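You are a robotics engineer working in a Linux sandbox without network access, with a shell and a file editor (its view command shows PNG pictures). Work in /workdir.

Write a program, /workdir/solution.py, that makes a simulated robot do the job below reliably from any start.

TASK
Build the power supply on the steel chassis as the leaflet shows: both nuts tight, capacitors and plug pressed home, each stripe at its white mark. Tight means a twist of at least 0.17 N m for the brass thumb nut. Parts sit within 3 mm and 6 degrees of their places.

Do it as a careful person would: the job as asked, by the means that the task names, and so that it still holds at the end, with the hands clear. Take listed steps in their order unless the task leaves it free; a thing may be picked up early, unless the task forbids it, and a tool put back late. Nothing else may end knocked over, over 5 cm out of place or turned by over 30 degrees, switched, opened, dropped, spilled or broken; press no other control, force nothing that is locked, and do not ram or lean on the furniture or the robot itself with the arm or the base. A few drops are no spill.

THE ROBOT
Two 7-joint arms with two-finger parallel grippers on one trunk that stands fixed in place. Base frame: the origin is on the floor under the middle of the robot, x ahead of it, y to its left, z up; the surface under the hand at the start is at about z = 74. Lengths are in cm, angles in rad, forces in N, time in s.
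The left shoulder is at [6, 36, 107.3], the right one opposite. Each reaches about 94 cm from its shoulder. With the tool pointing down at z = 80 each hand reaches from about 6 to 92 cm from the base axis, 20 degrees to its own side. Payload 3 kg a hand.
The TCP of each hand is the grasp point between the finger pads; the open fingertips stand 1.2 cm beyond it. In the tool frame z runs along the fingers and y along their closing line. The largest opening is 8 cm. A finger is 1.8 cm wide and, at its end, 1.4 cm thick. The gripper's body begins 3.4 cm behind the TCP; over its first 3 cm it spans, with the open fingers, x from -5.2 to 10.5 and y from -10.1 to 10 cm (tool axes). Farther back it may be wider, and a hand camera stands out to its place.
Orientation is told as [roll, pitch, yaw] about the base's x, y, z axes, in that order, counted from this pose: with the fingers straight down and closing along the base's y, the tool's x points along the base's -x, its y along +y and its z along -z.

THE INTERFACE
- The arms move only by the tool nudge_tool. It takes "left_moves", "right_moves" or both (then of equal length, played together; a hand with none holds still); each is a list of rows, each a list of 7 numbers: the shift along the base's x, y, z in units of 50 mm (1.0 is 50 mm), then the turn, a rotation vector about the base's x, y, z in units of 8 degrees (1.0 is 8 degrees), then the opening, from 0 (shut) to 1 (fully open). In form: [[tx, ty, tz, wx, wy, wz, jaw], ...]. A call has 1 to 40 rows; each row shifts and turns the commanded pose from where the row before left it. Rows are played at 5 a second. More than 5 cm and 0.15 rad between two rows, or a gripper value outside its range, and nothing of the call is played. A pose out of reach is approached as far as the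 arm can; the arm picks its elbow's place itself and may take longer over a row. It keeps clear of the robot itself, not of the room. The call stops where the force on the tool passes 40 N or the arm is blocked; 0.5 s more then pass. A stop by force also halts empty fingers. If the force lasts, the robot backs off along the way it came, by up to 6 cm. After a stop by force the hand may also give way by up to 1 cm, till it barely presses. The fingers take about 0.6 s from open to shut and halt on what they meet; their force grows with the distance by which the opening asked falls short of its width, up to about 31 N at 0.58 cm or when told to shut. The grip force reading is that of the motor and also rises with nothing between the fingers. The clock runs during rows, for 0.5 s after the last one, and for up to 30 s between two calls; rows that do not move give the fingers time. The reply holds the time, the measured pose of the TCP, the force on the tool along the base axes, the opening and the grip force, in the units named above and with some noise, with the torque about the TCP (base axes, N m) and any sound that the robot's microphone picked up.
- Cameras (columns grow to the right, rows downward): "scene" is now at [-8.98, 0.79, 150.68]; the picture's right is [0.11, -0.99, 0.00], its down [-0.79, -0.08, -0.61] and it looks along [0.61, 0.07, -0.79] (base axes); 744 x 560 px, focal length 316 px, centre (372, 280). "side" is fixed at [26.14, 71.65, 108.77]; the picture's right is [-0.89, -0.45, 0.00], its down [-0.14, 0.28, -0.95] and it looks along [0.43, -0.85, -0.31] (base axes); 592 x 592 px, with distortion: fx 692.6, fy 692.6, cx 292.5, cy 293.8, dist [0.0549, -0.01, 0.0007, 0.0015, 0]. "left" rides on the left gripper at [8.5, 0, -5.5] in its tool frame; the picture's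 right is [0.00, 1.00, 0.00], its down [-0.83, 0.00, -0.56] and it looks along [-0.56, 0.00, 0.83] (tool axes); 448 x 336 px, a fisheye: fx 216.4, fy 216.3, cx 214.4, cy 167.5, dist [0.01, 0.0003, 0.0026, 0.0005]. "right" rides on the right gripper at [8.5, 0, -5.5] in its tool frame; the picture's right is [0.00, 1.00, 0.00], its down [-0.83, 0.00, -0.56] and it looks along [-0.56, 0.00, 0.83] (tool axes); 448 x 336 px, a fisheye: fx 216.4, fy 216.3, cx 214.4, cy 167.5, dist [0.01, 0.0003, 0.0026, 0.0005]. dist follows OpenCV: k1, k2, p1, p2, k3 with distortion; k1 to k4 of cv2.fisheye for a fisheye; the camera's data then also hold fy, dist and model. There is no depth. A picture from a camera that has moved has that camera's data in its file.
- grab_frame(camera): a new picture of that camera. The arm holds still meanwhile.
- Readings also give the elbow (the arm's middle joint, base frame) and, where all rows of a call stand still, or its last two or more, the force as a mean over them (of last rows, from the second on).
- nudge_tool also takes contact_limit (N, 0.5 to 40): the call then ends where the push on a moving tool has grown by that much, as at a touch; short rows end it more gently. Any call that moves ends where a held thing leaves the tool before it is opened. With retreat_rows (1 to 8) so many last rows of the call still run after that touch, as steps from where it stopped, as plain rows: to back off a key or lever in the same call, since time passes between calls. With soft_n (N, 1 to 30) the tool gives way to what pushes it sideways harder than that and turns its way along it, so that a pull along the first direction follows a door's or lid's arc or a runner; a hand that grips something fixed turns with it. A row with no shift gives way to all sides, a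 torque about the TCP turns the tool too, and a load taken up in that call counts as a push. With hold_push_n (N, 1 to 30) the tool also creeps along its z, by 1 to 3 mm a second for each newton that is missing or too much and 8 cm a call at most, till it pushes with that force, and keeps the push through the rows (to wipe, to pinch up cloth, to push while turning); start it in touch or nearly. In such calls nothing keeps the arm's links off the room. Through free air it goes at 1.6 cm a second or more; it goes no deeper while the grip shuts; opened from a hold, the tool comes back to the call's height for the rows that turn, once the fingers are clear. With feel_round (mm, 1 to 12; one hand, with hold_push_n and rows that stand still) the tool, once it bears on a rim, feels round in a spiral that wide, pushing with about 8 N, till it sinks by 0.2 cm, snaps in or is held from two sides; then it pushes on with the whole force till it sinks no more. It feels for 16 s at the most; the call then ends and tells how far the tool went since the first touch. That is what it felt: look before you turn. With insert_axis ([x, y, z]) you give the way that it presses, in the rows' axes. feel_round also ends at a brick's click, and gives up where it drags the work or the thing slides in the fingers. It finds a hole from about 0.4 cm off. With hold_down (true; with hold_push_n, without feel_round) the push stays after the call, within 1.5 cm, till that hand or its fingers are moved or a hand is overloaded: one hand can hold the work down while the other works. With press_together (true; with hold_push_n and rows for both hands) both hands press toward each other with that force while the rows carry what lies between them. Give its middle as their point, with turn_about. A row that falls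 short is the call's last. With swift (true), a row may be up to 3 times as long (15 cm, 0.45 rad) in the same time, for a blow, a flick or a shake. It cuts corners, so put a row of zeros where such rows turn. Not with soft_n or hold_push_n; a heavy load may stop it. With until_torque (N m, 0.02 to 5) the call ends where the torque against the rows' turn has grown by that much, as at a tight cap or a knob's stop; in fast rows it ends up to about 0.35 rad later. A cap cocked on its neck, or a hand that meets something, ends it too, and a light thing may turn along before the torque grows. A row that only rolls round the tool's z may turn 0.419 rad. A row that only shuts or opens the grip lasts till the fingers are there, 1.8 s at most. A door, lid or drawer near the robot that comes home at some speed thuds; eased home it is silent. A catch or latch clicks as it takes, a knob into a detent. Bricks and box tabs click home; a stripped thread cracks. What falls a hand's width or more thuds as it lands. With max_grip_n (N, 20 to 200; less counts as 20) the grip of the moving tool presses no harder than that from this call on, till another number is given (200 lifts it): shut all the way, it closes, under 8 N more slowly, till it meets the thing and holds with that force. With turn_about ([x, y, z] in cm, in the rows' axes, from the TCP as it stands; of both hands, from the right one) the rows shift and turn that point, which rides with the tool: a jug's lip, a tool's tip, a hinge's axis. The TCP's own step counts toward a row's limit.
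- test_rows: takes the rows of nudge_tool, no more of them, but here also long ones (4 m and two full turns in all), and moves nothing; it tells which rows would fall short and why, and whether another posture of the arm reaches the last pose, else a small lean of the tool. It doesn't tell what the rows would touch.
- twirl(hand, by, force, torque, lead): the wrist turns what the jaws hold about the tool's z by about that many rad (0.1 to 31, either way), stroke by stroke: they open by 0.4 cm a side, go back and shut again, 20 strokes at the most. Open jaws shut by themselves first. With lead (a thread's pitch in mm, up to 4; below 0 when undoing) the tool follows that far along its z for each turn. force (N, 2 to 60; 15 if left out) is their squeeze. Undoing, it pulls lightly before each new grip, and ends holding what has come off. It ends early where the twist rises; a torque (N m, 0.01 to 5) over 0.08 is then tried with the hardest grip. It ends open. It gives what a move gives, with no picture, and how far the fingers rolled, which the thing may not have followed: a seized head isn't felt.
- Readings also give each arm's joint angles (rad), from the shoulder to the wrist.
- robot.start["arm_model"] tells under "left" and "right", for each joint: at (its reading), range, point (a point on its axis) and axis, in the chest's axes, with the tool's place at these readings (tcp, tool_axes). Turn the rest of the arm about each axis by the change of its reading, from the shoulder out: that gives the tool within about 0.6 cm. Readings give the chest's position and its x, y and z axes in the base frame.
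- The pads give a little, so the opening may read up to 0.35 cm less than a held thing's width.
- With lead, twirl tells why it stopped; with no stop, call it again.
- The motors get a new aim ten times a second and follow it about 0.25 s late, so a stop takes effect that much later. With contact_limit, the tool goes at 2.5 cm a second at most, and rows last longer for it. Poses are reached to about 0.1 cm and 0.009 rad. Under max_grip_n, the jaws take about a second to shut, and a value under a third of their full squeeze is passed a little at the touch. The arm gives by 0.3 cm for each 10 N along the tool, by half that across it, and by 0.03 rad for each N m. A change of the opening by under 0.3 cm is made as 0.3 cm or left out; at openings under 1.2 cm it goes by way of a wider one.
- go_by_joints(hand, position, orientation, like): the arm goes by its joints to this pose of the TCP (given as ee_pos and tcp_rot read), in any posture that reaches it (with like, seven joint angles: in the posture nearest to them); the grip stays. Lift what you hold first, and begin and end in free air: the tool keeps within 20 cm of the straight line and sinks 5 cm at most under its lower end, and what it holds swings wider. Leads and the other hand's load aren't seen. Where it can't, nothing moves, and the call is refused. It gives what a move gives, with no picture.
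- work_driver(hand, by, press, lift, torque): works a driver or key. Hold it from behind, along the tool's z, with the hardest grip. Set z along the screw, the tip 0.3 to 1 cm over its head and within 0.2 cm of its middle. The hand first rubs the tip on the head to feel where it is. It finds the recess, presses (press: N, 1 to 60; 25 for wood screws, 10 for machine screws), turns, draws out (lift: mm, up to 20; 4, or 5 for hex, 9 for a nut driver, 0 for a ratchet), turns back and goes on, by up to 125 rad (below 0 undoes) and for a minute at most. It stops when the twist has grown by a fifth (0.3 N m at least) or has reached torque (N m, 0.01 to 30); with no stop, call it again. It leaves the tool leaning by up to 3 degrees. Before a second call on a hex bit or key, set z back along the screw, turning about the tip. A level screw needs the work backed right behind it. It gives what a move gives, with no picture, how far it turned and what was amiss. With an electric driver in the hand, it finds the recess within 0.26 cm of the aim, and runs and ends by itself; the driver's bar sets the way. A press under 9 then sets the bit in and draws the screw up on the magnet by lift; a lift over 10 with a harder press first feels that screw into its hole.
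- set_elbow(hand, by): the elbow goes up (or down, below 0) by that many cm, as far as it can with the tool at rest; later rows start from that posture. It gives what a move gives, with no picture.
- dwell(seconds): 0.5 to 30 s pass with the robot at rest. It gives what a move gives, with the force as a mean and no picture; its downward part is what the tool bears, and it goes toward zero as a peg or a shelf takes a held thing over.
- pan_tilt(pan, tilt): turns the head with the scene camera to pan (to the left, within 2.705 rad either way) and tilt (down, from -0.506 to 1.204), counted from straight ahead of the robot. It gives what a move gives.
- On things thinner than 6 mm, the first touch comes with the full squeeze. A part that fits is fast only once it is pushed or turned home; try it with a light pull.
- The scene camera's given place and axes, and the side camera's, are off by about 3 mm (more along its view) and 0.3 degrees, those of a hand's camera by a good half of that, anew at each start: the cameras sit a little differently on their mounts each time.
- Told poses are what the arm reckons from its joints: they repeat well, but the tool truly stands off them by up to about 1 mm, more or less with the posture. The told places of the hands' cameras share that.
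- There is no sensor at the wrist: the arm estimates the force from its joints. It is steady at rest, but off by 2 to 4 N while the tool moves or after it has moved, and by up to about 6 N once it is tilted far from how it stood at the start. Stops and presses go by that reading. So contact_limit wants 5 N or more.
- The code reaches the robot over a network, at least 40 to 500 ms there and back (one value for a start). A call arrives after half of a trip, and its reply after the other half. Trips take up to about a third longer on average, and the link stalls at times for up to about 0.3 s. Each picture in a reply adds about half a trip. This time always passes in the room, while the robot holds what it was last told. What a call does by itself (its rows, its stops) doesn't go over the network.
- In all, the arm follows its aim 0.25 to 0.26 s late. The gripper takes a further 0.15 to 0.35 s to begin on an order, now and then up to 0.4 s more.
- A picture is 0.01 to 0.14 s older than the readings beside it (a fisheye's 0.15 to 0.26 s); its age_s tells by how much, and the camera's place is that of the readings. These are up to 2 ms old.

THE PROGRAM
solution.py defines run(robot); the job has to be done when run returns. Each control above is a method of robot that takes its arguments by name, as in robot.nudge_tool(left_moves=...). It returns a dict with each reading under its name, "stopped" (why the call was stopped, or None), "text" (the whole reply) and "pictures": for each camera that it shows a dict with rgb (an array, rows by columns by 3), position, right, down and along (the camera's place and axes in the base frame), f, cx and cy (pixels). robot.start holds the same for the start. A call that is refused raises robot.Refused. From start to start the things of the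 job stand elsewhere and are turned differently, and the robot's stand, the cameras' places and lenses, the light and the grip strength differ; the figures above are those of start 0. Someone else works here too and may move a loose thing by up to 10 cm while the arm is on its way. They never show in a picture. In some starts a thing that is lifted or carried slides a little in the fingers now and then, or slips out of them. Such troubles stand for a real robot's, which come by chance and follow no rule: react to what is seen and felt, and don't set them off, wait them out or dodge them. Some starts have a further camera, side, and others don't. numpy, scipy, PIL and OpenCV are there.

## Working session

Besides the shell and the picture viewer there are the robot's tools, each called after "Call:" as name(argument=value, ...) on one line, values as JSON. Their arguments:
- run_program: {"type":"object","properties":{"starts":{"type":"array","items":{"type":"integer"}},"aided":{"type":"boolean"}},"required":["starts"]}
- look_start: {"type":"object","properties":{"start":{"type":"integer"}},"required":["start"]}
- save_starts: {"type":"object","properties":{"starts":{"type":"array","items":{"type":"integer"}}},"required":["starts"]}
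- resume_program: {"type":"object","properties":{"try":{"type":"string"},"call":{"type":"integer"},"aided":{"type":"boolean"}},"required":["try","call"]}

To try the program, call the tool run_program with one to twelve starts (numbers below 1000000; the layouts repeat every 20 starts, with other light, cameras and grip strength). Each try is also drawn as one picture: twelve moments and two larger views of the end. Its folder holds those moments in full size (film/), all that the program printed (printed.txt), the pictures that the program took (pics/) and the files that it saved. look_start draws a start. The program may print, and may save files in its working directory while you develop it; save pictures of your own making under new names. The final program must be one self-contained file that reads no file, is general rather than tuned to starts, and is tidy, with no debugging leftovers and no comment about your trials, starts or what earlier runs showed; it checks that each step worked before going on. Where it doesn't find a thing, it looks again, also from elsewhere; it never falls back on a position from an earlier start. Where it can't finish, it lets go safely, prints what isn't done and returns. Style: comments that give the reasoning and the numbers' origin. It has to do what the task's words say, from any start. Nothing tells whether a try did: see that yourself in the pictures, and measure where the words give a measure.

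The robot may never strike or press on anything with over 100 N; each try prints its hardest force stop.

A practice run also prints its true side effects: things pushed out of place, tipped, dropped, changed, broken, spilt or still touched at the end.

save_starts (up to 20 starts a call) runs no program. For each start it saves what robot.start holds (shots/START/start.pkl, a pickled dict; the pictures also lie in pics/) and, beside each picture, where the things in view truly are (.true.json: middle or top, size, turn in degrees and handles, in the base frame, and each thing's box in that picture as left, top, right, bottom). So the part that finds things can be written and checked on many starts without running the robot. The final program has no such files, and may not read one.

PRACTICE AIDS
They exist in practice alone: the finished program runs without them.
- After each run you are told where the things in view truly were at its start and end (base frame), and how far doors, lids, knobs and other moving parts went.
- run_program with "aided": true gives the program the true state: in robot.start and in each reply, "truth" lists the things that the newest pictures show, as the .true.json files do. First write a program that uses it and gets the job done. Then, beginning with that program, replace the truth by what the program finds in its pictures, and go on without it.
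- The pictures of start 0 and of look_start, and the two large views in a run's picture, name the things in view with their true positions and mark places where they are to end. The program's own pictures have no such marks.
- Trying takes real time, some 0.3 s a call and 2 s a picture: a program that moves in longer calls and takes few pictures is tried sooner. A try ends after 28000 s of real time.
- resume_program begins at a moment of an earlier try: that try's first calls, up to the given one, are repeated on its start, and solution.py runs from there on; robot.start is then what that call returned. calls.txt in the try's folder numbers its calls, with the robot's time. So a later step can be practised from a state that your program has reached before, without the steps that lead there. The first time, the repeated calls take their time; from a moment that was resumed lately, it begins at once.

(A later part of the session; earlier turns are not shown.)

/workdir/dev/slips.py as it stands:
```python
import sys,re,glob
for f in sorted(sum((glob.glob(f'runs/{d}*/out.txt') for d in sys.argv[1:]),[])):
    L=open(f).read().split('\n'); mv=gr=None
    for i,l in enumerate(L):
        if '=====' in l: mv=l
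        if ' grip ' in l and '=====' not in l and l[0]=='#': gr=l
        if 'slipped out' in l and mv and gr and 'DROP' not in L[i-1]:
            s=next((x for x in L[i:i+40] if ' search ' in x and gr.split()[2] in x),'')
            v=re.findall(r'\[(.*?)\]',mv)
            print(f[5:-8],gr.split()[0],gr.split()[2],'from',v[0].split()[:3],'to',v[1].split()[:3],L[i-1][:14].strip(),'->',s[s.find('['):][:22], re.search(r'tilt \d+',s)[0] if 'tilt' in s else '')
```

Call:
run_program(starts=[29,30,31,33,36,37,40,41,62,79], aided=true)

```text
start 29: the program ran to its end; ended at 2028 s after 1098 calls; force stops 0; side effects: none; picture: runs/028_start29/film.png
truly, at the start (base frame, cm): steel chassis middle [47.3, -5.0, 77.1], turned -90.0 degrees; rubber disc middle [41.9, 15.7, 76.3], turned 121.0 degrees; rubber disc middle [47.9, 19.3, 76.3], turned 121.0 degrees; steel disc middle [53.9, 22.9, 76.3], turned 121.0 degrees; ring transformer middle [32.0, 4.7, 75.5], turned 89.0 degrees; finned heat sink middle [33.3, -6.7, 75.0], turned -145.0 degrees; square rectifier middle [58.4, -14.6, 74.9], turned -161.0 degrees; brass thumb nut middle [33.0, -21.9, 75.2], turned -165.0 degrees; brass thumb nut middle [38.1, -19.4, 75.2], turned 86.0 degrees; blue capacitor middle [61.0, -35.6, 75.5], turned 80.0 degrees; blue capacitor middle [50.9, -35.4, 75.5], turned -139.0 degrees; orange terminal plug middle [38.1, -34.2, 74.7], turned -125.0 degrees; peg board middle [47.9, 19.3, 75.3], turned -59.0 degrees; leaflet middle [73.2, -4.5, 87.3], turned -90.0 degrees; capacitor block middle [49.3, -25.5, 74.7], turned -90.0 degrees; blue banana plug middle [50.7, -45.6, 74.6], turned 90.0 degrees
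truly, at the end (base frame, cm): steel chassis middle [47.1, -5.0, 77.1], turned -90.0 degrees; rubber disc middle [47.1, 2.4, 75.7], turned 121.0 degrees; rubber disc middle [47.1, 2.4, 79.0], turned 121.0 degrees; steel disc middle [47.1, 2.4, 79.3], turned 91.0 degrees; ring transformer middle [47.1, 2.4, 77.4], turned 73.0 degrees; finned heat sink middle [47.1, -5.6, 76.6], turned -90.0 degrees; square rectifier middle [47.2, -5.6, 76.8], turned -90.0 degrees; brass thumb nut middle [47.1, 2.4, 80.7], turned -176.0 degrees; brass thumb nut middle [47.1, -5.6, 77.9], turned 68.0 degrees; blue capacitor middle [50.6, -13.0, 78.2], turned 90.0 degrees; blue capacitor middle [46.6, -13.0, 78.2], turned 90.0 degrees; orange terminal plug middle [42.8, -13.0, 77.0], turned 90.0 degrees; brown mailer front wall middle [33.0, 58.0, 74.1], turned to -0.0 degrees (shut 90.0, open 0.0); red banana lead middle [38.5, -60.2, 74.3]; brown mailer left front ear middle [33.1, 69.7, 74.1], turned to -0.0 degrees (shut 90.0, open 0.0); brown mailer middle [42.5, 58.0, 74.1], turned -90.0 degrees
truly, parts that move: brown mailer front wall turns from 90 (shut) to 0 (open) degrees: -0 at the start, -0 to -0 on the way, -0 at the end; brown mailer left front ear turns from 90 (shut) to 0 (open) degrees: -0 at the start, -0 to -0 on the way, -0 at the end; brown mailer right front ear turns from 90 (shut) to 0 (open) degrees: -0 at the start, -0 to -0 on the way, -0 at the end; brown mailer right inner wall turns from 90 (shut) to 0 (open) degrees: 0 at the start, 0 to 0 on the way, 0 at the end; brown mailer right wall top turns from 90 (shut) to 0 (open) degrees: 0 at the start, 0 to 0 on the way, 0 at the end; brown mailer right outer wall turns from 90 (shut) to 0 (open) degrees: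 -0 at the start, -0 to -0 on the way, -0 at the end; brown mailer right back ear turns from 90 (shut) to 0 (open) degrees: 0 at the start, 0 to 0 on the way, 0 at the end

start 30: the program ran to its end; ended at 1991 s after 872 calls; force stops 0; side effects: none; picture: runs/028_start30/film.png
truly, at the start (base frame, cm): steel chassis middle [62.1, -2.2, 77.1], turned -94.0 degrees; rubber disc middle [50.6, 21.6, 76.3], turned 89.0 degrees; rubber disc middle [57.6, 21.5, 76.3], turned 89.0 degrees; steel disc middle [64.6, 21.4, 76.3], turned 89.0 degrees; ring transformer middle [44.8, 31.3, 75.5], turned 126.0 degrees; finned heat sink middle [47.4, 0.1, 75.0], turned 165.0 degrees; square rectifier middle [48.8, 12.7, 74.9], turned -31.0 degrees; brass thumb nut middle [38.8, -16.3, 75.2], turned 42.0 degrees; brass thumb nut middle [47.4, -27.5, 75.2], turned 132.0 degrees; blue capacitor middle [63.6, -26.2, 75.5], turned 21.0 degrees; blue capacitor middle [52.1, -19.1, 77.2], turned 89.0 degrees; orange terminal plug middle [57.2, -25.6, 74.7], turned -16.0 degrees; capacitor block middle [52.1, -19.1, 74.7], turned -91.0 degrees; blue banana plug middle [60.7, -40.6, 74.6], turned 90.0 degrees; blue banana plug middle [60.7, -45.8, 74.6], turned 90.0 degrees; peg board middle [57.6, 21.5, 75.3], turned -91.0 degrees
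truly, at the end (base frame, cm): steel chassis middle [61.6, -2.3, 77.1], turned -96.0 degrees; rubber disc middle [62.4, 5.0, 79.0], turned 84.0 degrees; rubber disc middle [62.4, 5.0, 75.7], turned 68.0 degrees; steel disc middle [62.4, 5.0, 79.3], turned 84.0 degrees; ring transformer middle [62.4, 5.0, 77.4], turned 105.0 degrees; finned heat sink middle [61.6, -2.9, 76.6], turned 84.0 degrees; square rectifier middle [61.5, -2.9, 76.8], turned -8.0 degrees; brass thumb nut middle [61.6, -2.9, 77.9], turned 55.0 degrees; brass thumb nut middle [62.4, 5.0, 80.7], turned 134.0 degrees; blue capacitor middle [64.3, -10.6, 78.2], turned 84.0 degrees; blue capacitor middle [60.3, -10.2, 78.2], turned 84.0 degrees; orange terminal plug middle [56.5, -9.8, 77.0], turned 84.0 degrees; brown mailer front wall middle [43.0, 63.0, 74.1], turned to -0.0 degrees (shut 90.0, open 0.0); brown mailer right front ear middle [43.1, 51.4, 74.1], turned to -0.0 degrees (shut 90.0, open 0.0); red banana lead middle [48.5, -55.2, 74.3]; brown mailer left front ear middle [43.1, 74.7, 74.1], turned to -0.0 degrees (shut 90.0, open 0.0)
truly, parts that move: brown mailer front wall turns from 90 (shut) to 0 (open) degrees: -0 at the start, -0 to -0 on the way, -0 at the end; brown mailer right front ear turns from 90 (shut) to 0 (open) degrees: -0 at the start, -0 to -0 on the way, -0 at the end; brown mailer left front ear turns from 90 (shut) to 0 (open) degrees: -0 at the start, -0 to -0 on the way, -0 at the end; brown mailer right inner wall turns from 90 (shut) to 0 (open) degrees: 0 at the start, 0 to 0 on the way, 0 at the end; brown mailer right wall top turns from 90 (shut) to 0 (open) degrees: 0 at the start, 0 to 0 on the way, 0 at the end; brown mailer right outer wall turns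 from 90 (shut) to 0 (open) degrees: -0 at the start, -0 to -0 on the way, -0 at the end

start 31: the program ran to its end; ended at 2052 s after 1080 calls; force stops 0; side effects: none; picture: runs/028_start31/film.png
truly, at the start (base frame, cm): steel chassis middle [57.3, 5.0, 77.1], turned -90.0 degrees; rubber disc middle [44.4, 31.6, 76.3], turned 63.0 degrees; rubber disc middle [50.6, 28.4, 76.3], turned 63.0 degrees; steel disc middle [56.8, 25.2, 76.3], turned 63.0 degrees; ring transformer middle [69.6, 7.3, 75.5], turned -84.0 degrees; finned heat sink middle [44.3, -24.9, 75.0], turned 3.0 degrees; square rectifier middle [41.6, -6.7, 74.9], turned -12.0 degrees; brass thumb nut middle [41.7, 0.8, 75.2], turned -26.0 degrees; brass thumb nut middle [38.1, -14.8, 75.2], turned 97.0 degrees; blue capacitor middle [67.2, -22.9, 75.5], turned 121.0 degrees; blue capacitor middle [60.0, -22.9, 75.5], turned 65.0 degrees; orange terminal plug middle [47.6, -18.8, 74.7], turned -152.0 degrees; peg board middle [50.6, 28.4, 75.3], turned -117.0 degrees; blue banana plug middle [60.7, -35.6, 74.6], turned 90.0 degrees; capacitor block middle [59.3, -15.5, 74.7], turned -90.0 degrees; brown mailer right inner wall middle [52.6, 47.1, 74.1], turned to 0.0 degrees (shut 90.0, open 0.0)
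truly, at the end (base frame, cm): steel chassis middle [57.0, 5.1, 77.1], turned -90.0 degrees; rubber disc middle [57.0, 12.4, 79.0], turned 48.0 degrees; rubber disc middle [57.0, 12.5, 75.7], turned 48.0 degrees; steel disc middle [56.9, 12.5, 79.3], turned 49.0 degrees; ring transformer middle [57.0, 12.5, 77.4], turned -114.0 degrees; finned heat sink middle [57.0, 4.4, 76.6], turned 90.0 degrees; square rectifier middle [57.0, 4.5, 76.8], turned 0.0 degrees; brass thumb nut middle [57.0, 4.5, 77.9], turned -70.0 degrees; brass thumb nut middle [57.0, 12.5, 80.7], turned -138.0 degrees; blue capacitor middle [56.6, -3.0, 78.2], turned 90.0 degrees; blue capacitor middle [60.6, -2.9, 78.2], turned 90.0 degrees; orange terminal plug middle [52.8, -3.0, 77.0], turned 90.0 degrees; brown mailer right front ear middle [43.1, 56.4, 74.1], turned to -0.0 degrees (shut 90.0, open 0.0); brown mailer front wall middle [43.0, 68.0, 74.1], turned to -0.0 degrees (shut 90.0, open 0.0); red banana lead middle [48.5, -50.2, 74.3]; brown mailer right outer wall middle [52.6, 55.0, 74.1], turned to -0.0 degrees (shut 90.0, open 0.0)
truly, parts that move: brown mailer right inner wall turns from 90 (shut) to 0 (open) degrees: 0 at the start, 0 to 0 on the way, 0 at the end; brown mailer right front ear turns from 90 (shut) to 0 (open) degrees: -0 at the start, -0 to -0 on the way, -0 at the end; brown mailer front wall turns from 90 (shut) to 0 (open) degrees: -0 at the start, -0 to -0 on the way, -0 at the end; brown mailer right outer wall turns from 90 (shut) to 0 (open) degrees: -0 at the start, -0 to -0 on the way, -0 at the end; brown mailer right wall top turns from 90 (shut) to 0 (open) degrees: 0 at the start, 0 to 0 on the way, 0 at the end

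start 33: the program ran to its end; ended at 2013 s after 1013 calls; force stops 0; side effects: none; picture: runs/028_start33/film.png
truly, at the start (base frame, cm): steel chassis middle [56.4, -2.2, 77.1], turned -173.0 degrees; rubber disc middle [37.1, 26.3, 76.3], turned 77.0 degrees; rubber disc middle [43.9, 24.7, 76.3], turned 77.0 degrees; steel disc middle [50.7, 23.1, 76.3], turned 77.0 degrees; ring transformer middle [45.4, 11.0, 75.5], turned -167.0 degrees; finned heat sink middle [37.1, -0.6, 75.0], turned -101.0 degrees; square rectifier middle [37.4, -9.4, 74.9], turned -119.0 degrees; brass thumb nut middle [44.2, -15.2, 75.2], turned -149.0 degrees; brass thumb nut middle [38.5, -18.1, 75.2], turned -112.0 degrees; blue capacitor middle [62.8, -16.1, 77.2], turned 97.0 degrees; blue capacitor middle [61.2, -27.9, 75.5], turned 171.0 degrees; orange terminal plug middle [48.2, -28.4, 74.7], turned -68.0 degrees; blue banana plug middle [55.7, -40.6, 74.6], turned 90.0 degrees; blue banana plug middle [55.7, -45.8, 74.6], turned 90.0 degrees; capacitor block middle [56.9, -16.8, 74.7], turned -83.0 degrees; peg board middle [43.9, 24.7, 75.3], turned -103.0 degrees
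truly, at the end (base frame, cm): steel chassis middle [56.1, -2.2, 77.1], turned -173.0 degrees; rubber disc middle [63.5, -1.3, 79.0], turned 38.0 degrees; rubber disc middle [63.5, -1.4, 75.7], turned 69.0 degrees; steel disc middle [63.5, -1.4, 79.3], turned 69.0 degrees; ring transformer middle [63.5, -1.4, 77.4], turned -159.0 degrees; finned heat sink middle [55.6, -2.4, 76.6], turned -173.0 degrees; square rectifier middle [55.5, -2.3, 76.8], turned -171.0 degrees; brass thumb nut middle [55.5, -2.3, 77.9], turned -170.0 degrees; brass thumb nut middle [63.5, -1.3, 80.7], turned -110.0 degrees; blue capacitor middle [48.1, -2.7, 78.2], turned 7.0 degrees; blue capacitor middle [48.6, -6.7, 78.2], turned 7.0 degrees; orange terminal plug middle [47.7, 1.1, 77.0], turned 7.0 degrees; brown mailer front wall middle [38.0, 63.0, 74.1], turned to -0.0 degrees (shut 90.0, open 0.0); brown mailer right front ear middle [38.1, 51.4, 74.1], turned to -0.0 degrees (shut 90.0, open 0.0); red banana lead middle [43.5, -55.2, 74.3]; brown mailer left front ear middle [38.1, 74.6, 74.1], turned to -0.0 degrees (shut 90.0, open 0.0)
truly, parts that move: brown mailer front wall turns from 90 (shut) to 0 (open) degrees: -0 at the start, -0 to -0 on the way, -0 at the end; brown mailer right front ear turns from 90 (shut) to 0 (open) degrees: -0 at the start, -0 to -0 on the way, -0 at the end; brown mailer left front ear turns from 90 (shut) to 0 (open) degrees: -0 at the start, -0 to -0 on the way, -0 at the end; brown mailer right inner wall turns from 90 (shut) to 0 (open) degrees: 0 at the start, 0 to 0 on the way, 0 at the end; brown mailer right wall top turns from 90 (shut) to 0 (open) degrees: 0 at the start, 0 to 0 on the way, 0 at the end; brown mailer right back ear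 turns from 90 (shut) to 0 (open) degrees: 0 at the start, 0 to 0 on the way, 0 at the end; brown mailer right outer wall turns from 90 (shut) to 0 (open) degrees: -0 at the start, -0 to -0 on the way, -0 at the end

start 36: the program ran to its end; ended at 1493 s after 751 calls; force stops 0; side effects: none; picture: runs/028_start36/film.png
truly, at the start (base frame, cm): steel chassis middle [59.8, 3.6, 77.1], turned 108.0 degrees; rubber disc middle [52.5, 23.2, 76.3], turned 107.0 degrees; rubber disc middle [59.2, 25.2, 76.3], turned 107.0 degrees; steel disc middle [65.9, 27.3, 76.3], turned 107.0 degrees; ring transformer middle [40.8, 24.3, 75.5], turned 18.0 degrees; finned heat sink middle [45.7, 3.3, 75.0], turned -10.0 degrees; square rectifier middle [51.0, -32.1, 74.9], turned -60.0 degrees; brass thumb nut middle [44.4, -4.3, 75.2], turned -124.0 degrees; brass thumb nut middle [45.4, -28.3, 75.2], turned 81.0 degrees; blue capacitor middle [66.5, -18.4, 77.2], turned 101.0 degrees; blue capacitor middle [60.6, -19.6, 77.2], turned 101.0 degrees; orange terminal plug middle [41.9, -19.5, 74.7], turned -124.0 degrees; peg board middle [59.2, 25.2, 75.3], turned -73.0 degrees; capacitor block middle [60.6, -19.6, 74.7], turned -79.0 degrees; brown mailer right inner wall middle [52.5, 42.1, 74.1], turned to 0.0 degrees (shut 90.0, open 0.0); brown mailer right wall top middle [52.5, 46.0, 74.1], turned to 0.0 degrees (shut 90.0, open 0.0)
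truly, at the end (base frame, cm): steel chassis middle [59.7, 3.6, 77.1], turned 109.0 degrees; rubber disc middle [62.1, -3.4, 75.7], turned 65.0 degrees; rubber disc middle [62.0, -3.5, 79.0], turned 66.0 degrees; steel disc middle [62.1, -3.4, 79.3], turned 81.0 degrees; ring transformer middle [62.0, -3.5, 77.4], turned 6.0 degrees; finned heat sink middle [59.5, 4.2, 76.6], turned -71.0 degrees; square rectifier middle [59.5, 4.2, 76.8], turned 19.0 degrees; brass thumb nut middle [62.0, -3.4, 80.7], turned 126.0 degrees; brass thumb nut middle [59.5, 4.2, 77.9], turned 59.0 degrees; blue capacitor middle [57.6, 11.3, 78.2], turned -71.0 degrees; blue capacitor middle [53.8, 10.1, 78.2], turned -71.0 degrees; orange terminal plug middle [61.2, 12.5, 77.0], turned -71.0 degrees; brown mailer front wall middle [43.0, 63.0, 74.1], turned to -0.0 degrees (shut 90.0, open 0.0); brown mailer right front ear middle [43.1, 51.4, 74.1], turned to -0.0 degrees (shut 90.0, open 0.0); red banana lead middle [48.5, -55.2, 74.3]; brown mailer left front ear middle [43.1, 74.7, 74.1], turned to -0.0 degrees (shut 90.0, open 0.0)
truly, parts that move: brown mailer right inner wall turns from 90 (shut) to 0 (open) degrees: 0 at the start, 0 to 0 on the way, 0 at the end; brown mailer right wall top turns from 90 (shut) to 0 (open) degrees: 0 at the start, 0 to 0 on the way, 0 at the end; brown mailer front wall turns from 90 (shut) to 0 (open) degrees: -0 at the start, -0 to -0 on the way, -0 at the end; brown mailer right front ear turns from 90 (shut) to 0 (open) degrees: -0 at the start, -0 to -0 on the way, -0 at the end; brown mailer left front ear turns from 90 (shut) to 0 (open) degrees: -0 at the start, -0 to -0 on the way, -0 at the end; brown mailer right outer wall turns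 from 90 (shut) to 0 (open) degrees: -0 at the start, -0 to -0 on the way, -0 at the end; brown mailer right back ear turns from 90 (shut) to 0 (open) degrees: 0 at the start, 0 to 0 on the way, 0 at the end

start 37: the program ran to its end; ended at 1741 s after 899 calls; force stops 0; side effects: none; picture: runs/028_start37/film.png
truly, at the start (base frame, cm): steel chassis middle [47.3, -5.0, 77.1], turned -90.0 degrees; rubber disc middle [40.1, 22.5, 76.3], turned 75.0 degrees; rubber disc middle [46.8, 20.7, 76.3], turned 75.0 degrees; steel disc middle [53.6, 18.9, 76.3], turned 75.0 degrees; ring transformer middle [35.4, -2.4, 75.5], turned -104.0 degrees; finned heat sink middle [35.8, -12.3, 75.0], turned 72.0 degrees; square rectifier middle [29.3, 17.9, 74.9], turned 69.0 degrees; brass thumb nut middle [32.2, -19.0, 75.2], turned -14.0 degrees; brass thumb nut middle [37.9, -19.0, 75.2], turned -89.0 degrees; blue capacitor middle [53.8, -34.7, 75.5], turned -109.0 degrees; blue capacitor middle [46.2, -36.1, 75.5], turned -50.0 degrees; orange terminal plug middle [40.6, -33.7, 74.7], turned -125.0 degrees; peg board middle [46.8, 20.7, 75.3], turned -105.0 degrees; brown mailer right inner wall middle [42.5, 37.1, 74.1], turned to 0.0 degrees (shut 90.0, open 0.0); brown mailer right wall top middle [42.5, 41.0, 74.1], turned to 0.0 degrees (shut 90.0, open 0.0); capacitor block middle [49.3, -25.5, 74.7], turned -90.0 degrees
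truly, at the end (base frame, cm): steel chassis middle [47.1, -5.0, 77.1], turned -90.0 degrees; rubber disc middle [47.0, 2.4, 79.0], turned 61.0 degrees; rubber disc middle [47.0, 2.4, 75.7], turned 60.0 degrees; steel disc middle [47.0, 2.4, 79.3], turned 60.0 degrees; ring transformer middle [47.0, 2.4, 77.4], turned -89.0 degrees; finned heat sink middle [47.0, -5.6, 76.6], turned 91.0 degrees; square rectifier middle [47.1, -5.5, 76.8], turned -1.0 degrees; brass thumb nut middle [47.0, 2.4, 80.7], turned -2.0 degrees; brass thumb nut middle [47.1, -5.6, 77.9], turned -97.0 degrees; blue capacitor middle [50.6, -13.0, 78.2], turned 90.0 degrees; blue capacitor middle [46.6, -13.0, 78.2], turned 90.0 degrees; orange terminal plug middle [42.8, -13.0, 77.0], turned 90.0 degrees; brown mailer front wall middle [33.0, 58.0, 74.1], turned to -0.0 degrees (shut 90.0, open 0.0); red banana lead middle [38.5, -60.2, 74.3]; brown mailer left front ear middle [33.1, 69.7, 74.1], turned to -0.0 degrees (shut 90.0, open 0.0); brown mailer middle [42.5, 58.0, 74.1], turned -90.0 degrees
truly, parts that move: brown mailer right inner wall turns from 90 (shut) to 0 (open) degrees: 0 at the start, 0 to 0 on the way, 0 at the end; brown mailer right wall top turns from 90 (shut) to 0 (open) degrees: 0 at the start, 0 to 0 on the way, 0 at the end; brown mailer front wall turns from 90 (shut) to 0 (open) degrees: -0 at the start, -0 to -0 on the way, -0 at the end; brown mailer left front ear turns from 90 (shut) to 0 (open) degrees: -0 at the start, -0 to -0 on the way, -0 at the end; brown mailer right front ear turns from 90 (shut) to 0 (open) degrees: -0 at the start, -0 to -0 on the way, -0 at the end; brown mailer right outer wall turns from 90 (shut) to 0 (open) degrees: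 -0 at the start, -0 to -0 on the way, -0 at the end; brown mailer right back ear turns from 90 (shut) to 0 (open) degrees: 0 at the start, 0 to 0 on the way, 0 at the end

start 40: the program ran to its end; ended at 2164 s after 1022 calls; force stops 0; side effects: none; picture: runs/028_start40/film.png
truly, at the start (base frame, cm): steel chassis middle [62.3, 5.0, 77.1], turned -90.0 degrees; rubber disc middle [48.8, 24.7, 76.3], turned 93.0 degrees; rubber disc middle [55.7, 25.1, 76.3], turned 93.0 degrees; steel disc middle [62.7, 25.4, 76.3], turned 93.0 degrees; ring transformer middle [46.1, 9.7, 75.5], turned 179.0 degrees; finned heat sink middle [46.8, -9.2, 75.0], turned -24.0 degrees; square rectifier middle [72.7, 6.7, 74.9], turned -143.0 degrees; brass thumb nut middle [53.7, -10.7, 75.2], turned -25.0 degrees; brass thumb nut middle [48.7, -20.6, 75.2], turned 108.0 degrees; blue capacitor middle [69.6, -27.3, 75.5], turned -69.0 degrees; blue capacitor middle [55.4, -24.2, 75.5], turned -167.0 degrees; orange terminal plug middle [61.2, -12.2, 75.9], turned 92.0 degrees; capacitor block middle [67.0, -12.0, 74.7], turned -88.0 degrees; peg board middle [55.7, 25.1, 75.3], turned -87.0 degrees; blue banana plug middle [65.7, -35.6, 74.6], turned 90.0 degrees; brown mailer right inner wall middle [57.6, 47.1, 74.1], turned to 0.0 degrees (shut 90.0, open 0.0)
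truly, at the end (base frame, cm): steel chassis middle [62.0, 5.1, 77.1], turned -90.0 degrees; rubber disc middle [61.9, 12.5, 79.0], turned 169.0 degrees; rubber disc middle [62.0, 12.5, 75.7], turned 73.0 degrees; steel disc middle [61.9, 12.5, 79.3], turned 12.0 degrees; ring transformer middle [61.9, 12.5, 77.4], turned -166.0 degrees; finned heat sink middle [62.0, 4.5, 76.6], turned -89.0 degrees; square rectifier middle [62.1, 4.5, 76.8], turned -180.0 degrees; brass thumb nut middle [62.0, 4.5, 77.9], turned -36.0 degrees; brass thumb nut middle [62.0, 12.5, 80.7], turned 97.0 degrees; blue capacitor middle [61.6, -2.9, 78.2], turned 90.0 degrees; blue capacitor middle [65.6, -2.9, 78.2], turned 90.0 degrees; orange terminal plug middle [57.8, -2.9, 77.0], turned 90.0 degrees; brown mailer right front ear middle [48.1, 56.4, 74.1], turned to -0.0 degrees (shut 90.0, open 0.0); brown mailer front wall middle [48.0, 68.0, 74.1], turned to -0.0 degrees (shut 90.0, open 0.0); red banana lead middle [53.5, -50.2, 74.3]; brown mailer left front ear middle [48.1, 79.6, 74.1], turned to -0.0 degrees (shut 90.0, open 0.0)
truly, parts that move: brown mailer right inner wall turns from 90 (shut) to 0 (open) degrees: 0 at the start, 0 to 0 on the way, 0 at the end; brown mailer right front ear turns from 90 (shut) to 0 (open) degrees: -0 at the start, -0 to -0 on the way, -0 at the end; brown mailer front wall turns from 90 (shut) to 0 (open) degrees: -0 at the start, -0 to -0 on the way, -0 at the end; brown mailer left front ear turns from 90 (shut) to 0 (open) degrees: -0 at the start, -0 to -0 on the way, -0 at the end; brown mailer right wall top turns from 90 (shut) to 0 (open) degrees: 0 at the start, 0 to 0 on the way, 0 at the end; brown mailer right outer wall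 turns from 90 (shut) to 0 (open) degrees: -0 at the start, -0 to -0 on the way, -0 at the end

start 41: the program ran to its end; ended at 2582 s after 1152 calls; force stops 0; side effects: none; picture: runs/028_start41/film.png
truly, at the start (base frame, cm): steel chassis middle [58.7, -3.3, 77.1], turned -99.0 degrees; rubber disc middle [50.2, 21.0, 76.3], turned 81.0 degrees; rubber disc middle [57.1, 19.9, 76.3], turned 81.0 degrees; steel disc middle [64.0, 18.8, 76.3], turned 81.0 degrees; ring transformer middle [41.2, 16.4, 75.5], turned -178.0 degrees; finned heat sink middle [41.5, -8.7, 75.0], turned -37.0 degrees; square rectifier middle [43.2, -16.4, 74.9], turned -65.0 degrees; brass thumb nut middle [38.7, -21.3, 75.2], turned 95.0 degrees; brass thumb nut middle [40.1, -27.7, 75.2], turned -154.0 degrees; blue capacitor middle [53.4, -34.2, 75.5], turned -135.0 degrees; blue capacitor middle [60.0, -24.2, 77.2], turned 86.0 degrees; orange terminal plug middle [47.7, -25.2, 74.7], turned 173.0 degrees; peg board middle [57.1, 19.9, 75.3], turned -99.0 degrees; leaflet middle [80.9, 0.1, 87.3], turned -93.0 degrees; brown mailer right inner wall middle [52.5, 37.1, 74.1], turned to 0.0 degrees (shut 90.0, open 0.0); brown mailer right wall top middle [52.5, 41.0, 74.1], turned to 0.0 degrees (shut 90.0, open 0.0)
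truly, at the end (base frame, cm): steel chassis middle [58.4, -3.3, 77.1], turned -99.0 degrees; rubber disc middle [59.5, 4.0, 79.0], turned 73.0 degrees; rubber disc middle [59.5, 3.9, 75.7], turned 57.0 degrees; steel disc middle [59.5, 4.0, 79.3], turned 73.0 degrees; ring transformer middle [59.5, 4.0, 77.4], turned -172.0 degrees; finned heat sink middle [58.3, -4.0, 76.6], turned -98.0 degrees; square rectifier middle [58.3, -4.0, 76.8], turned -99.0 degrees; brass thumb nut middle [58.3, -3.9, 77.9], turned 75.0 degrees; brass thumb nut middle [59.5, 4.0, 80.7], turned 112.0 degrees; blue capacitor middle [60.7, -11.7, 78.2], turned 81.0 degrees; blue capacitor middle [56.7, -11.1, 78.2], turned 81.0 degrees; orange terminal plug middle [53.0, -10.6, 77.0], turned 81.0 degrees; brown mailer front wall middle [43.0, 58.0, 74.1], turned to -0.0 degrees (shut 90.0, open 0.0); brown mailer left front ear middle [43.1, 69.7, 74.1], turned to -0.0 degrees (shut 90.0, open 0.0); red banana lead middle [48.5, -60.2, 74.3]; brown mailer right front ear middle [43.1, 46.4, 74.1], turned to -0.0 degrees (shut 90.0, open 0.0)
truly, parts that move: brown mailer right inner wall turns from 90 (shut) to 0 (open) degrees: 0 at the start, 0 to 0 on the way, 0 at the end; brown mailer right wall top turns from 90 (shut) to 0 (open) degrees: 0 at the start, 0 to 0 on the way, 0 at the end; brown mailer front wall turns from 90 (shut) to 0 (open) degrees: -0 at the start, -0 to -0 on the way, -0 at the end; brown mailer left front ear turns from 90 (shut) to 0 (open) degrees: -0 at the start, -0 to -0 on the way, -0 at the end; brown mailer right front ear turns from 90 (shut) to 0 (open) degrees: -0 at the start, -0 to -0 on the way, -0 at the end; brown mailer right outer wall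 turns from 90 (shut) to 0 (open) degrees: -0 at the start, -0 to -0 on the way, -0 at the end

start 62: the program ran to its end; ended at 1593 s after 794 calls; force stops 0; side effects: none; picture: runs/028_start62/film.png
truly, at the start (base frame, cm): steel chassis middle [52.3, 5.0, 77.1], turned -90.0 degrees; rubber disc middle [41.3, 30.8, 76.3], turned 74.0 degrees; rubber disc middle [48.0, 28.9, 76.3], turned 74.0 degrees; steel disc middle [54.7, 27.0, 76.3], turned 74.0 degrees; ring transformer middle [37.7, 12.0, 75.5], turned 76.0 degrees; finned heat sink middle [41.8, -22.8, 75.0], turned 13.0 degrees; square rectifier middle [41.4, -2.8, 74.9], turned -133.0 degrees; brass thumb nut middle [40.4, -13.3, 75.2], turned -164.0 degrees; brass thumb nut middle [30.5, -15.8, 75.2], turned 19.0 degrees; blue capacitor middle [62.0, -22.3, 75.5], turned -30.0 degrees; blue capacitor middle [52.1, -24.7, 75.5], turned 123.0 degrees; orange terminal plug middle [39.6, -8.4, 74.7], turned -179.0 degrees; capacitor block middle [54.3, -15.5, 74.7], turned -90.0 degrees; blue banana plug middle [55.7, -35.6, 74.6], turned 90.0 degrees; peg board middle [48.0, 28.9, 75.3], turned -106.0 degrees; blue banana plug middle [55.7, -40.8, 74.6], turned 90.0 degrees
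truly, at the end (base frame, cm): steel chassis middle [51.7, 5.3, 77.1], turned -90.0 degrees; rubber disc middle [51.7, 12.6, 79.0], turned 60.0 degrees; rubber disc middle [51.7, 12.7, 75.7], turned 61.0 degrees; steel disc middle [51.7, 12.6, 79.3], turned 59.0 degrees; ring transformer middle [51.6, 12.6, 77.4], turned 92.0 degrees; finned heat sink middle [51.8, 4.6, 76.6], turned 90.0 degrees; square rectifier middle [51.8, 4.6, 76.8], turned -90.0 degrees; brass thumb nut middle [51.7, 4.7, 77.9], turned -166.0 degrees; brass thumb nut middle [51.7, 12.7, 80.7], turned 13.0 degrees; blue capacitor middle [51.3, -2.8, 78.2], turned 90.0 degrees; blue capacitor middle [55.3, -2.7, 78.2], turned 90.0 degrees; orange terminal plug middle [47.5, -2.8, 77.0], turned 90.0 degrees; brown mailer right front ear middle [38.1, 56.4, 74.1], turned to -0.0 degrees (shut 90.0, open 0.0); brown mailer front wall middle [38.0, 68.0, 74.1], turned to -0.0 degrees (shut 90.0, open 0.0); red banana lead middle [43.5, -50.2, 74.3]; brown mailer right outer wall middle [47.5, 55.0, 74.1], turned to -0.0 degrees (shut 90.0, open 0.0)
truly, parts that move: brown mailer right front ear turns from 90 (shut) to 0 (open) degrees: -0 at the start, -0 to -0 on the way, -0 at the end; brown mailer front wall turns from 90 (shut) to 0 (open) degrees: -0 at the start, -0 to -0 on the way, -0 at the end; brown mailer right outer wall turns from 90 (shut) to 0 (open) degrees: -0 at the start, -0 to -0 on the way, -0 at the end; brown mailer right inner wall turns from 90 (shut) to 0 (open) degrees: 0 at the start, 0 to 0 on the way, 0 at the end; brown mailer right wall top turns from 90 (shut) to 0 (open) degrees: 0 at the start, 0 to 0 on the way, 0 at the end

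start 79: the program ran to its end; ended at 2159 s after 1116 calls; force stops 0; side effects: none; picture: runs/028_start79/film.png
truly, at the start (base frame, cm): steel chassis middle [51.9, 7.7, 77.1], turned 104.0 degrees; rubber disc middle [37.8, 26.0, 76.3], turned 92.0 degrees; rubber disc middle [44.8, 26.3, 76.3], turned 92.0 degrees; steel disc middle [51.8, 26.6, 76.3], turned 92.0 degrees; ring transformer middle [38.7, 36.0, 75.5], turned -125.0 degrees; finned heat sink middle [32.6, 13.9, 75.0], turned -54.0 degrees; square rectifier middle [34.8, -15.8, 74.9], turned 3.0 degrees; brass thumb nut middle [37.9, -6.5, 75.2], turned 104.0 degrees; brass thumb nut middle [31.7, -6.0, 75.2], turned -90.0 degrees; blue capacitor middle [65.6, -24.4, 75.5], turned 57.0 degrees; blue capacitor middle [57.8, -25.2, 75.5], turned 29.0 degrees; orange terminal plug middle [40.1, 2.1, 74.7], turned -13.0 degrees; peg board middle [44.8, 26.3, 75.3], turned -88.0 degrees; capacitor block middle [49.3, -15.5, 74.7], turned -90.0 degrees; leaflet middle [72.8, 5.8, 87.3], turned -92.0 degrees; brown mailer right inner wall middle [42.5, 47.1, 74.1], turned to 0.0 degrees (shut 90.0, open 0.0)
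truly, at the end (base frame, cm): steel chassis middle [51.7, 7.8, 77.1], turned 105.0 degrees; rubber disc middle [53.5, 0.7, 79.0], turned 77.0 degrees; rubber disc middle [53.6, 0.6, 75.7], turned 62.0 degrees; steel disc middle [53.6, 0.7, 79.3], turned 62.0 degrees; ring transformer middle [53.5, 0.7, 77.4], turned -171.0 degrees; finned heat sink middle [51.6, 8.4, 76.6], turned -75.0 degrees; square rectifier middle [51.6, 8.4, 76.8], turned 15.0 degrees; brass thumb nut middle [51.5, 8.4, 77.9], turned 95.0 degrees; brass thumb nut middle [53.6, 0.7, 80.7], turned 18.0 degrees; blue capacitor middle [50.2, 15.7, 78.2], turned -75.0 degrees; blue capacitor middle [46.3, 14.7, 78.2], turned -75.0 degrees; orange terminal plug middle [53.8, 16.7, 77.0], turned -75.0 degrees; brown mailer right front ear middle [33.1, 56.4, 74.1], turned to -0.0 degrees (shut 90.0, open 0.0); brown mailer front wall middle [33.0, 68.0, 74.1], turned to -0.0 degrees (shut 90.0, open 0.0); red banana lead middle [38.5, -50.2, 74.3]; brown mailer right outer wall middle [42.5, 55.0, 74.1], turned to -0.0 degrees (shut 90.0, open 0.0)
truly, parts that move: brown mailer right inner wall turns from 90 (shut) to 0 (open) degrees: 0 at the start, 0 to 0 on the way, 0 at the end; brown mailer right front ear turns from 90 (shut) to 0 (open) degrees: -0 at the start, -0 to -0 on the way, -0 at the end; brown mailer front wall turns from 90 (shut) to 0 (open) degrees: -0 at the start, -0 to -0 on the way, -0 at the end; brown mailer right outer wall turns from 90 (shut) to 0 (open) degrees: -0 at the start, -0 to -0 on the way, -0 at the end; brown mailer right wall top turns from 90 (shut) to 0 (open) degrees: 0 at the start, 0 to 0 on the way, 0 at the end
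```

```bash
cd /workdir && grep -l leant runs/028*/out.txt; for d in runs/028_start*; do echo "== $d"; grep -E "SHOVE|Setback|Not fitted|SLID|AGAIN|UNWIND" $d/out.txt | cut -c1-150; tail -n 2 $d/printed.txt | cut -c1-200; done; python3 dev/slips.py 028 2>&1 | tail -40
```

```text
== runs/028_start29
#542 SLID capaci [32.02 -18.05 2.10] err[.02 .25 .10] y-107 t90 0.84 0.07 [.08 .00 .14 -.00 -.01 -.00]
#545 SLID capaci [32.09 -17.82 1.99] err[.09 .28 .09] y-108 t90 0.84 0.06
Setback: the capacitor has moved.
Setback: the hand met something on its way.
Setback: the plug slipped out.
Setback: the plug slipped out.
== runs/028_start30
Setback: the nut is not tight yet.
#651 SLID capaci [44.01 -4.20 2.08] err[.01 .00 -.02] y-95 t90 0.59 0.30 [-.02 .00 .14 .00 .00 .00]
#654 SLID capaci [44.01 -4.22 1.95] err[.01 -.02 .05] y-95 t90 0.59 0.31
== runs/028_start31
Setback: the thumb nut is not where it was.
Setback: the thumb nut slipped out.
Setback: the thumb nut slipped out.
#540 SLID thumb  [41.74 -8.19 1.62] err[.04 -.19 .12] t2 0.41 0.11 [.09 .00 .31 -.00 -.02 -.00]
#543 SLID thumb  [41.80 -8.21 1.69] err[.10 -.11 .09] t3 0.42 0.07
Setback: the nut is not tight yet.
#860 SLID capaci [41.92 -8.51 1.88] err[.02 -.01 -.02] y-145 t90 0.49 0.15 [.00 .00 .27 .00 .00 .00]
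#863 SLID capaci [41.93 -8.49 1.96] err[.03 .01 -.04] y-145 t90 0.48 0.15
#1038 SLID plug [52.75 -3.02 4.29] err[-.05 -.02 .09] y90 0.89 0.33 [.07 .00 .08 .00 .01 -.00]
#1041 SLID plug [52.76 -3.03 4.15] err[-.14 -.03 .05] y90 0.89 0.32
== runs/028_start33
Setback: the capacitor slipped out.
Setback: the capacitor is not where it was.
== runs/028_start36
#294 SLID rectif [59.63 4.24 4.88] err[-.07 -.06 -.02] y18 0.68 0.16 [.05 .00 .16 .00 -.01 .00]
#297 SLID rectif [59.63 4.24 4.88] err[-.07 -.06 -.02] y18 0.68 0.17
Setback: the thumb nut is not where it was.
== runs/028_start37
Setback: the arm fell short.
#576 UNWIND r p[31.01 -59.98 25.04] F[ 2.2  1.1 -1.1] w4.6 [-.49 -.53 -.29 2.80 -.19 .86 -.62]
Setback: the arm fell short.
#591 UNWIND r p[30.96 -60.02 24.97] F[ 1.   2.7 -1.7] w4.6 [-.47 -.54 -.32 2.81 -.21 .86 -.61]
== runs/028_start40
Setback: the rubber disc is not where it was.
Setback: the steel disc is not where it was.
#318 SLID steel  [62.15 12.39 7.04] err[.05 -.01 -.06] 0.61 0.42 [-.03 .00 .04 -.00 -.14 -.00]
Setback: the rectifier is not where it was.
Setback: the rectifier slipped out.
Setback: the capacitor slipped out.
== runs/028_start41
#285 SLID rectif [58.59 -3.93 4.76] err[-.01 .07 -.04] y-99 0.76 0.22 [-.01 .00 .31 .00 -.01 .00]
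#288 SLID rectif [58.63 -3.87 4.79] err[.03 .03 -.01] y-99 0.75 0.21
Setback: the thumb nut is not where it was.
#466 SLID thumb  [41.97 -8.72 1.76] err[.07 -.02 -.04] t3 0.33 0.06 [.14 .00 .15 -.00 .02 .00]
#469 SLID thumb  [42.06 -8.71 1.67] err[.06 -.01 -.03] t2 0.34 0.07
Setback: the plug slipped out.
Setback: the capacitor slipped out.
#1110 SLID plug [53.09 -10.51 4.29] err[-.01 -.01 -.01] y82 0.81 0.44 [-.04 .00 .10 -.00 -.04 -.00]
#1113 SLID plug [53.08 -10.58 4.13] err[-.02 .02 .03] y82 t2 0.79 0.43
== runs/028_start62
== runs/028_start79
Setback: the thumb nut is not where it was.
Setback: the plug slipped out.
Setback: the capacitor slipped out.
Setback: the capacitor slipped out.
028_start29 #868 plug from ['43.45', '-25.58', '2.74'] to ['42.93', '-12.83', '3.74'] [870 nudge_ -> [40.08 -18.19 .68] err tilt 90
028_start29 #947 plug from ['32.14', '-19.52', '1.97'] to ['44.81', '-25.43', '3.34'] [949 nudge_ -> [39.01 -27.50 .67] err tilt 90
028_start31 #469 thumb from ['41.77', '-8.72', '2.61'] to ['41.39', '-6.90', '1.68'] [474 nudge_ -> [42.00 -8.26 .98] err[ tilt 67
028_start31 #499 thumb from ['42.29', '-9.46', '1.61'] to ['41.76', '-1.27', '2.56'] [501 nudge_ -> [42.23 -3.40 .98] err[ tilt 63
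028_start33 #691 capaci from ['62.85', '-16.15', '4.10'] to ['48.13', '-2.69', '5.10'] [693 nudge_ -> [54.67 -11.87 1.46] er tilt 90
028_start40 #410 rectif from ['73.01', '-2.20', '1.58'] to ['46.75', '-2.25', '1.58'] [412 nudge_ -> [73.00 -2.20 .75] err[ tilt 0
028_start40 #886 capaci from ['72.92', '-11.93', '4.27'] to ['61.57', '-2.94', '5.27'] [888 nudge_ -> [73.03 -11.63 3.19] er tilt 0
028_start41 #626 plug from ['41.06', '6.31', '1.97'] to ['52.90', '-23.71', '3.02'] [628 nudge_ -> [43.79 -8.00 .69] err[ tilt 90
028_start41 #887 capaci from ['59.94', '-24.15', '4.10'] to ['60.84', '-11.72', '5.10'] [889 nudge_ -> [65.90 -24.52 3.21] er tilt 0
028_start79 #621 plug from ['39.96', '1.51', '1.60'] to ['35.55', '-1.25', '1.60'] [623 nudge_ -> [37.57 .47 .71] err[.0 tilt 90
028_start79 #741 capaci from ['57.49', '-25.42', '2.87'] to ['35.51', '-1.73', '2.87'] [743 nudge_ -> [39.18 -32.67 1.45] er tilt 90
028_start79 #847 capaci from ['65.33', '-24.79', '2.86'] to ['35.47', '-1.75', '2.86'] [849 nudge_ -> [49.25 -15.45 3.19] er tilt 0
```

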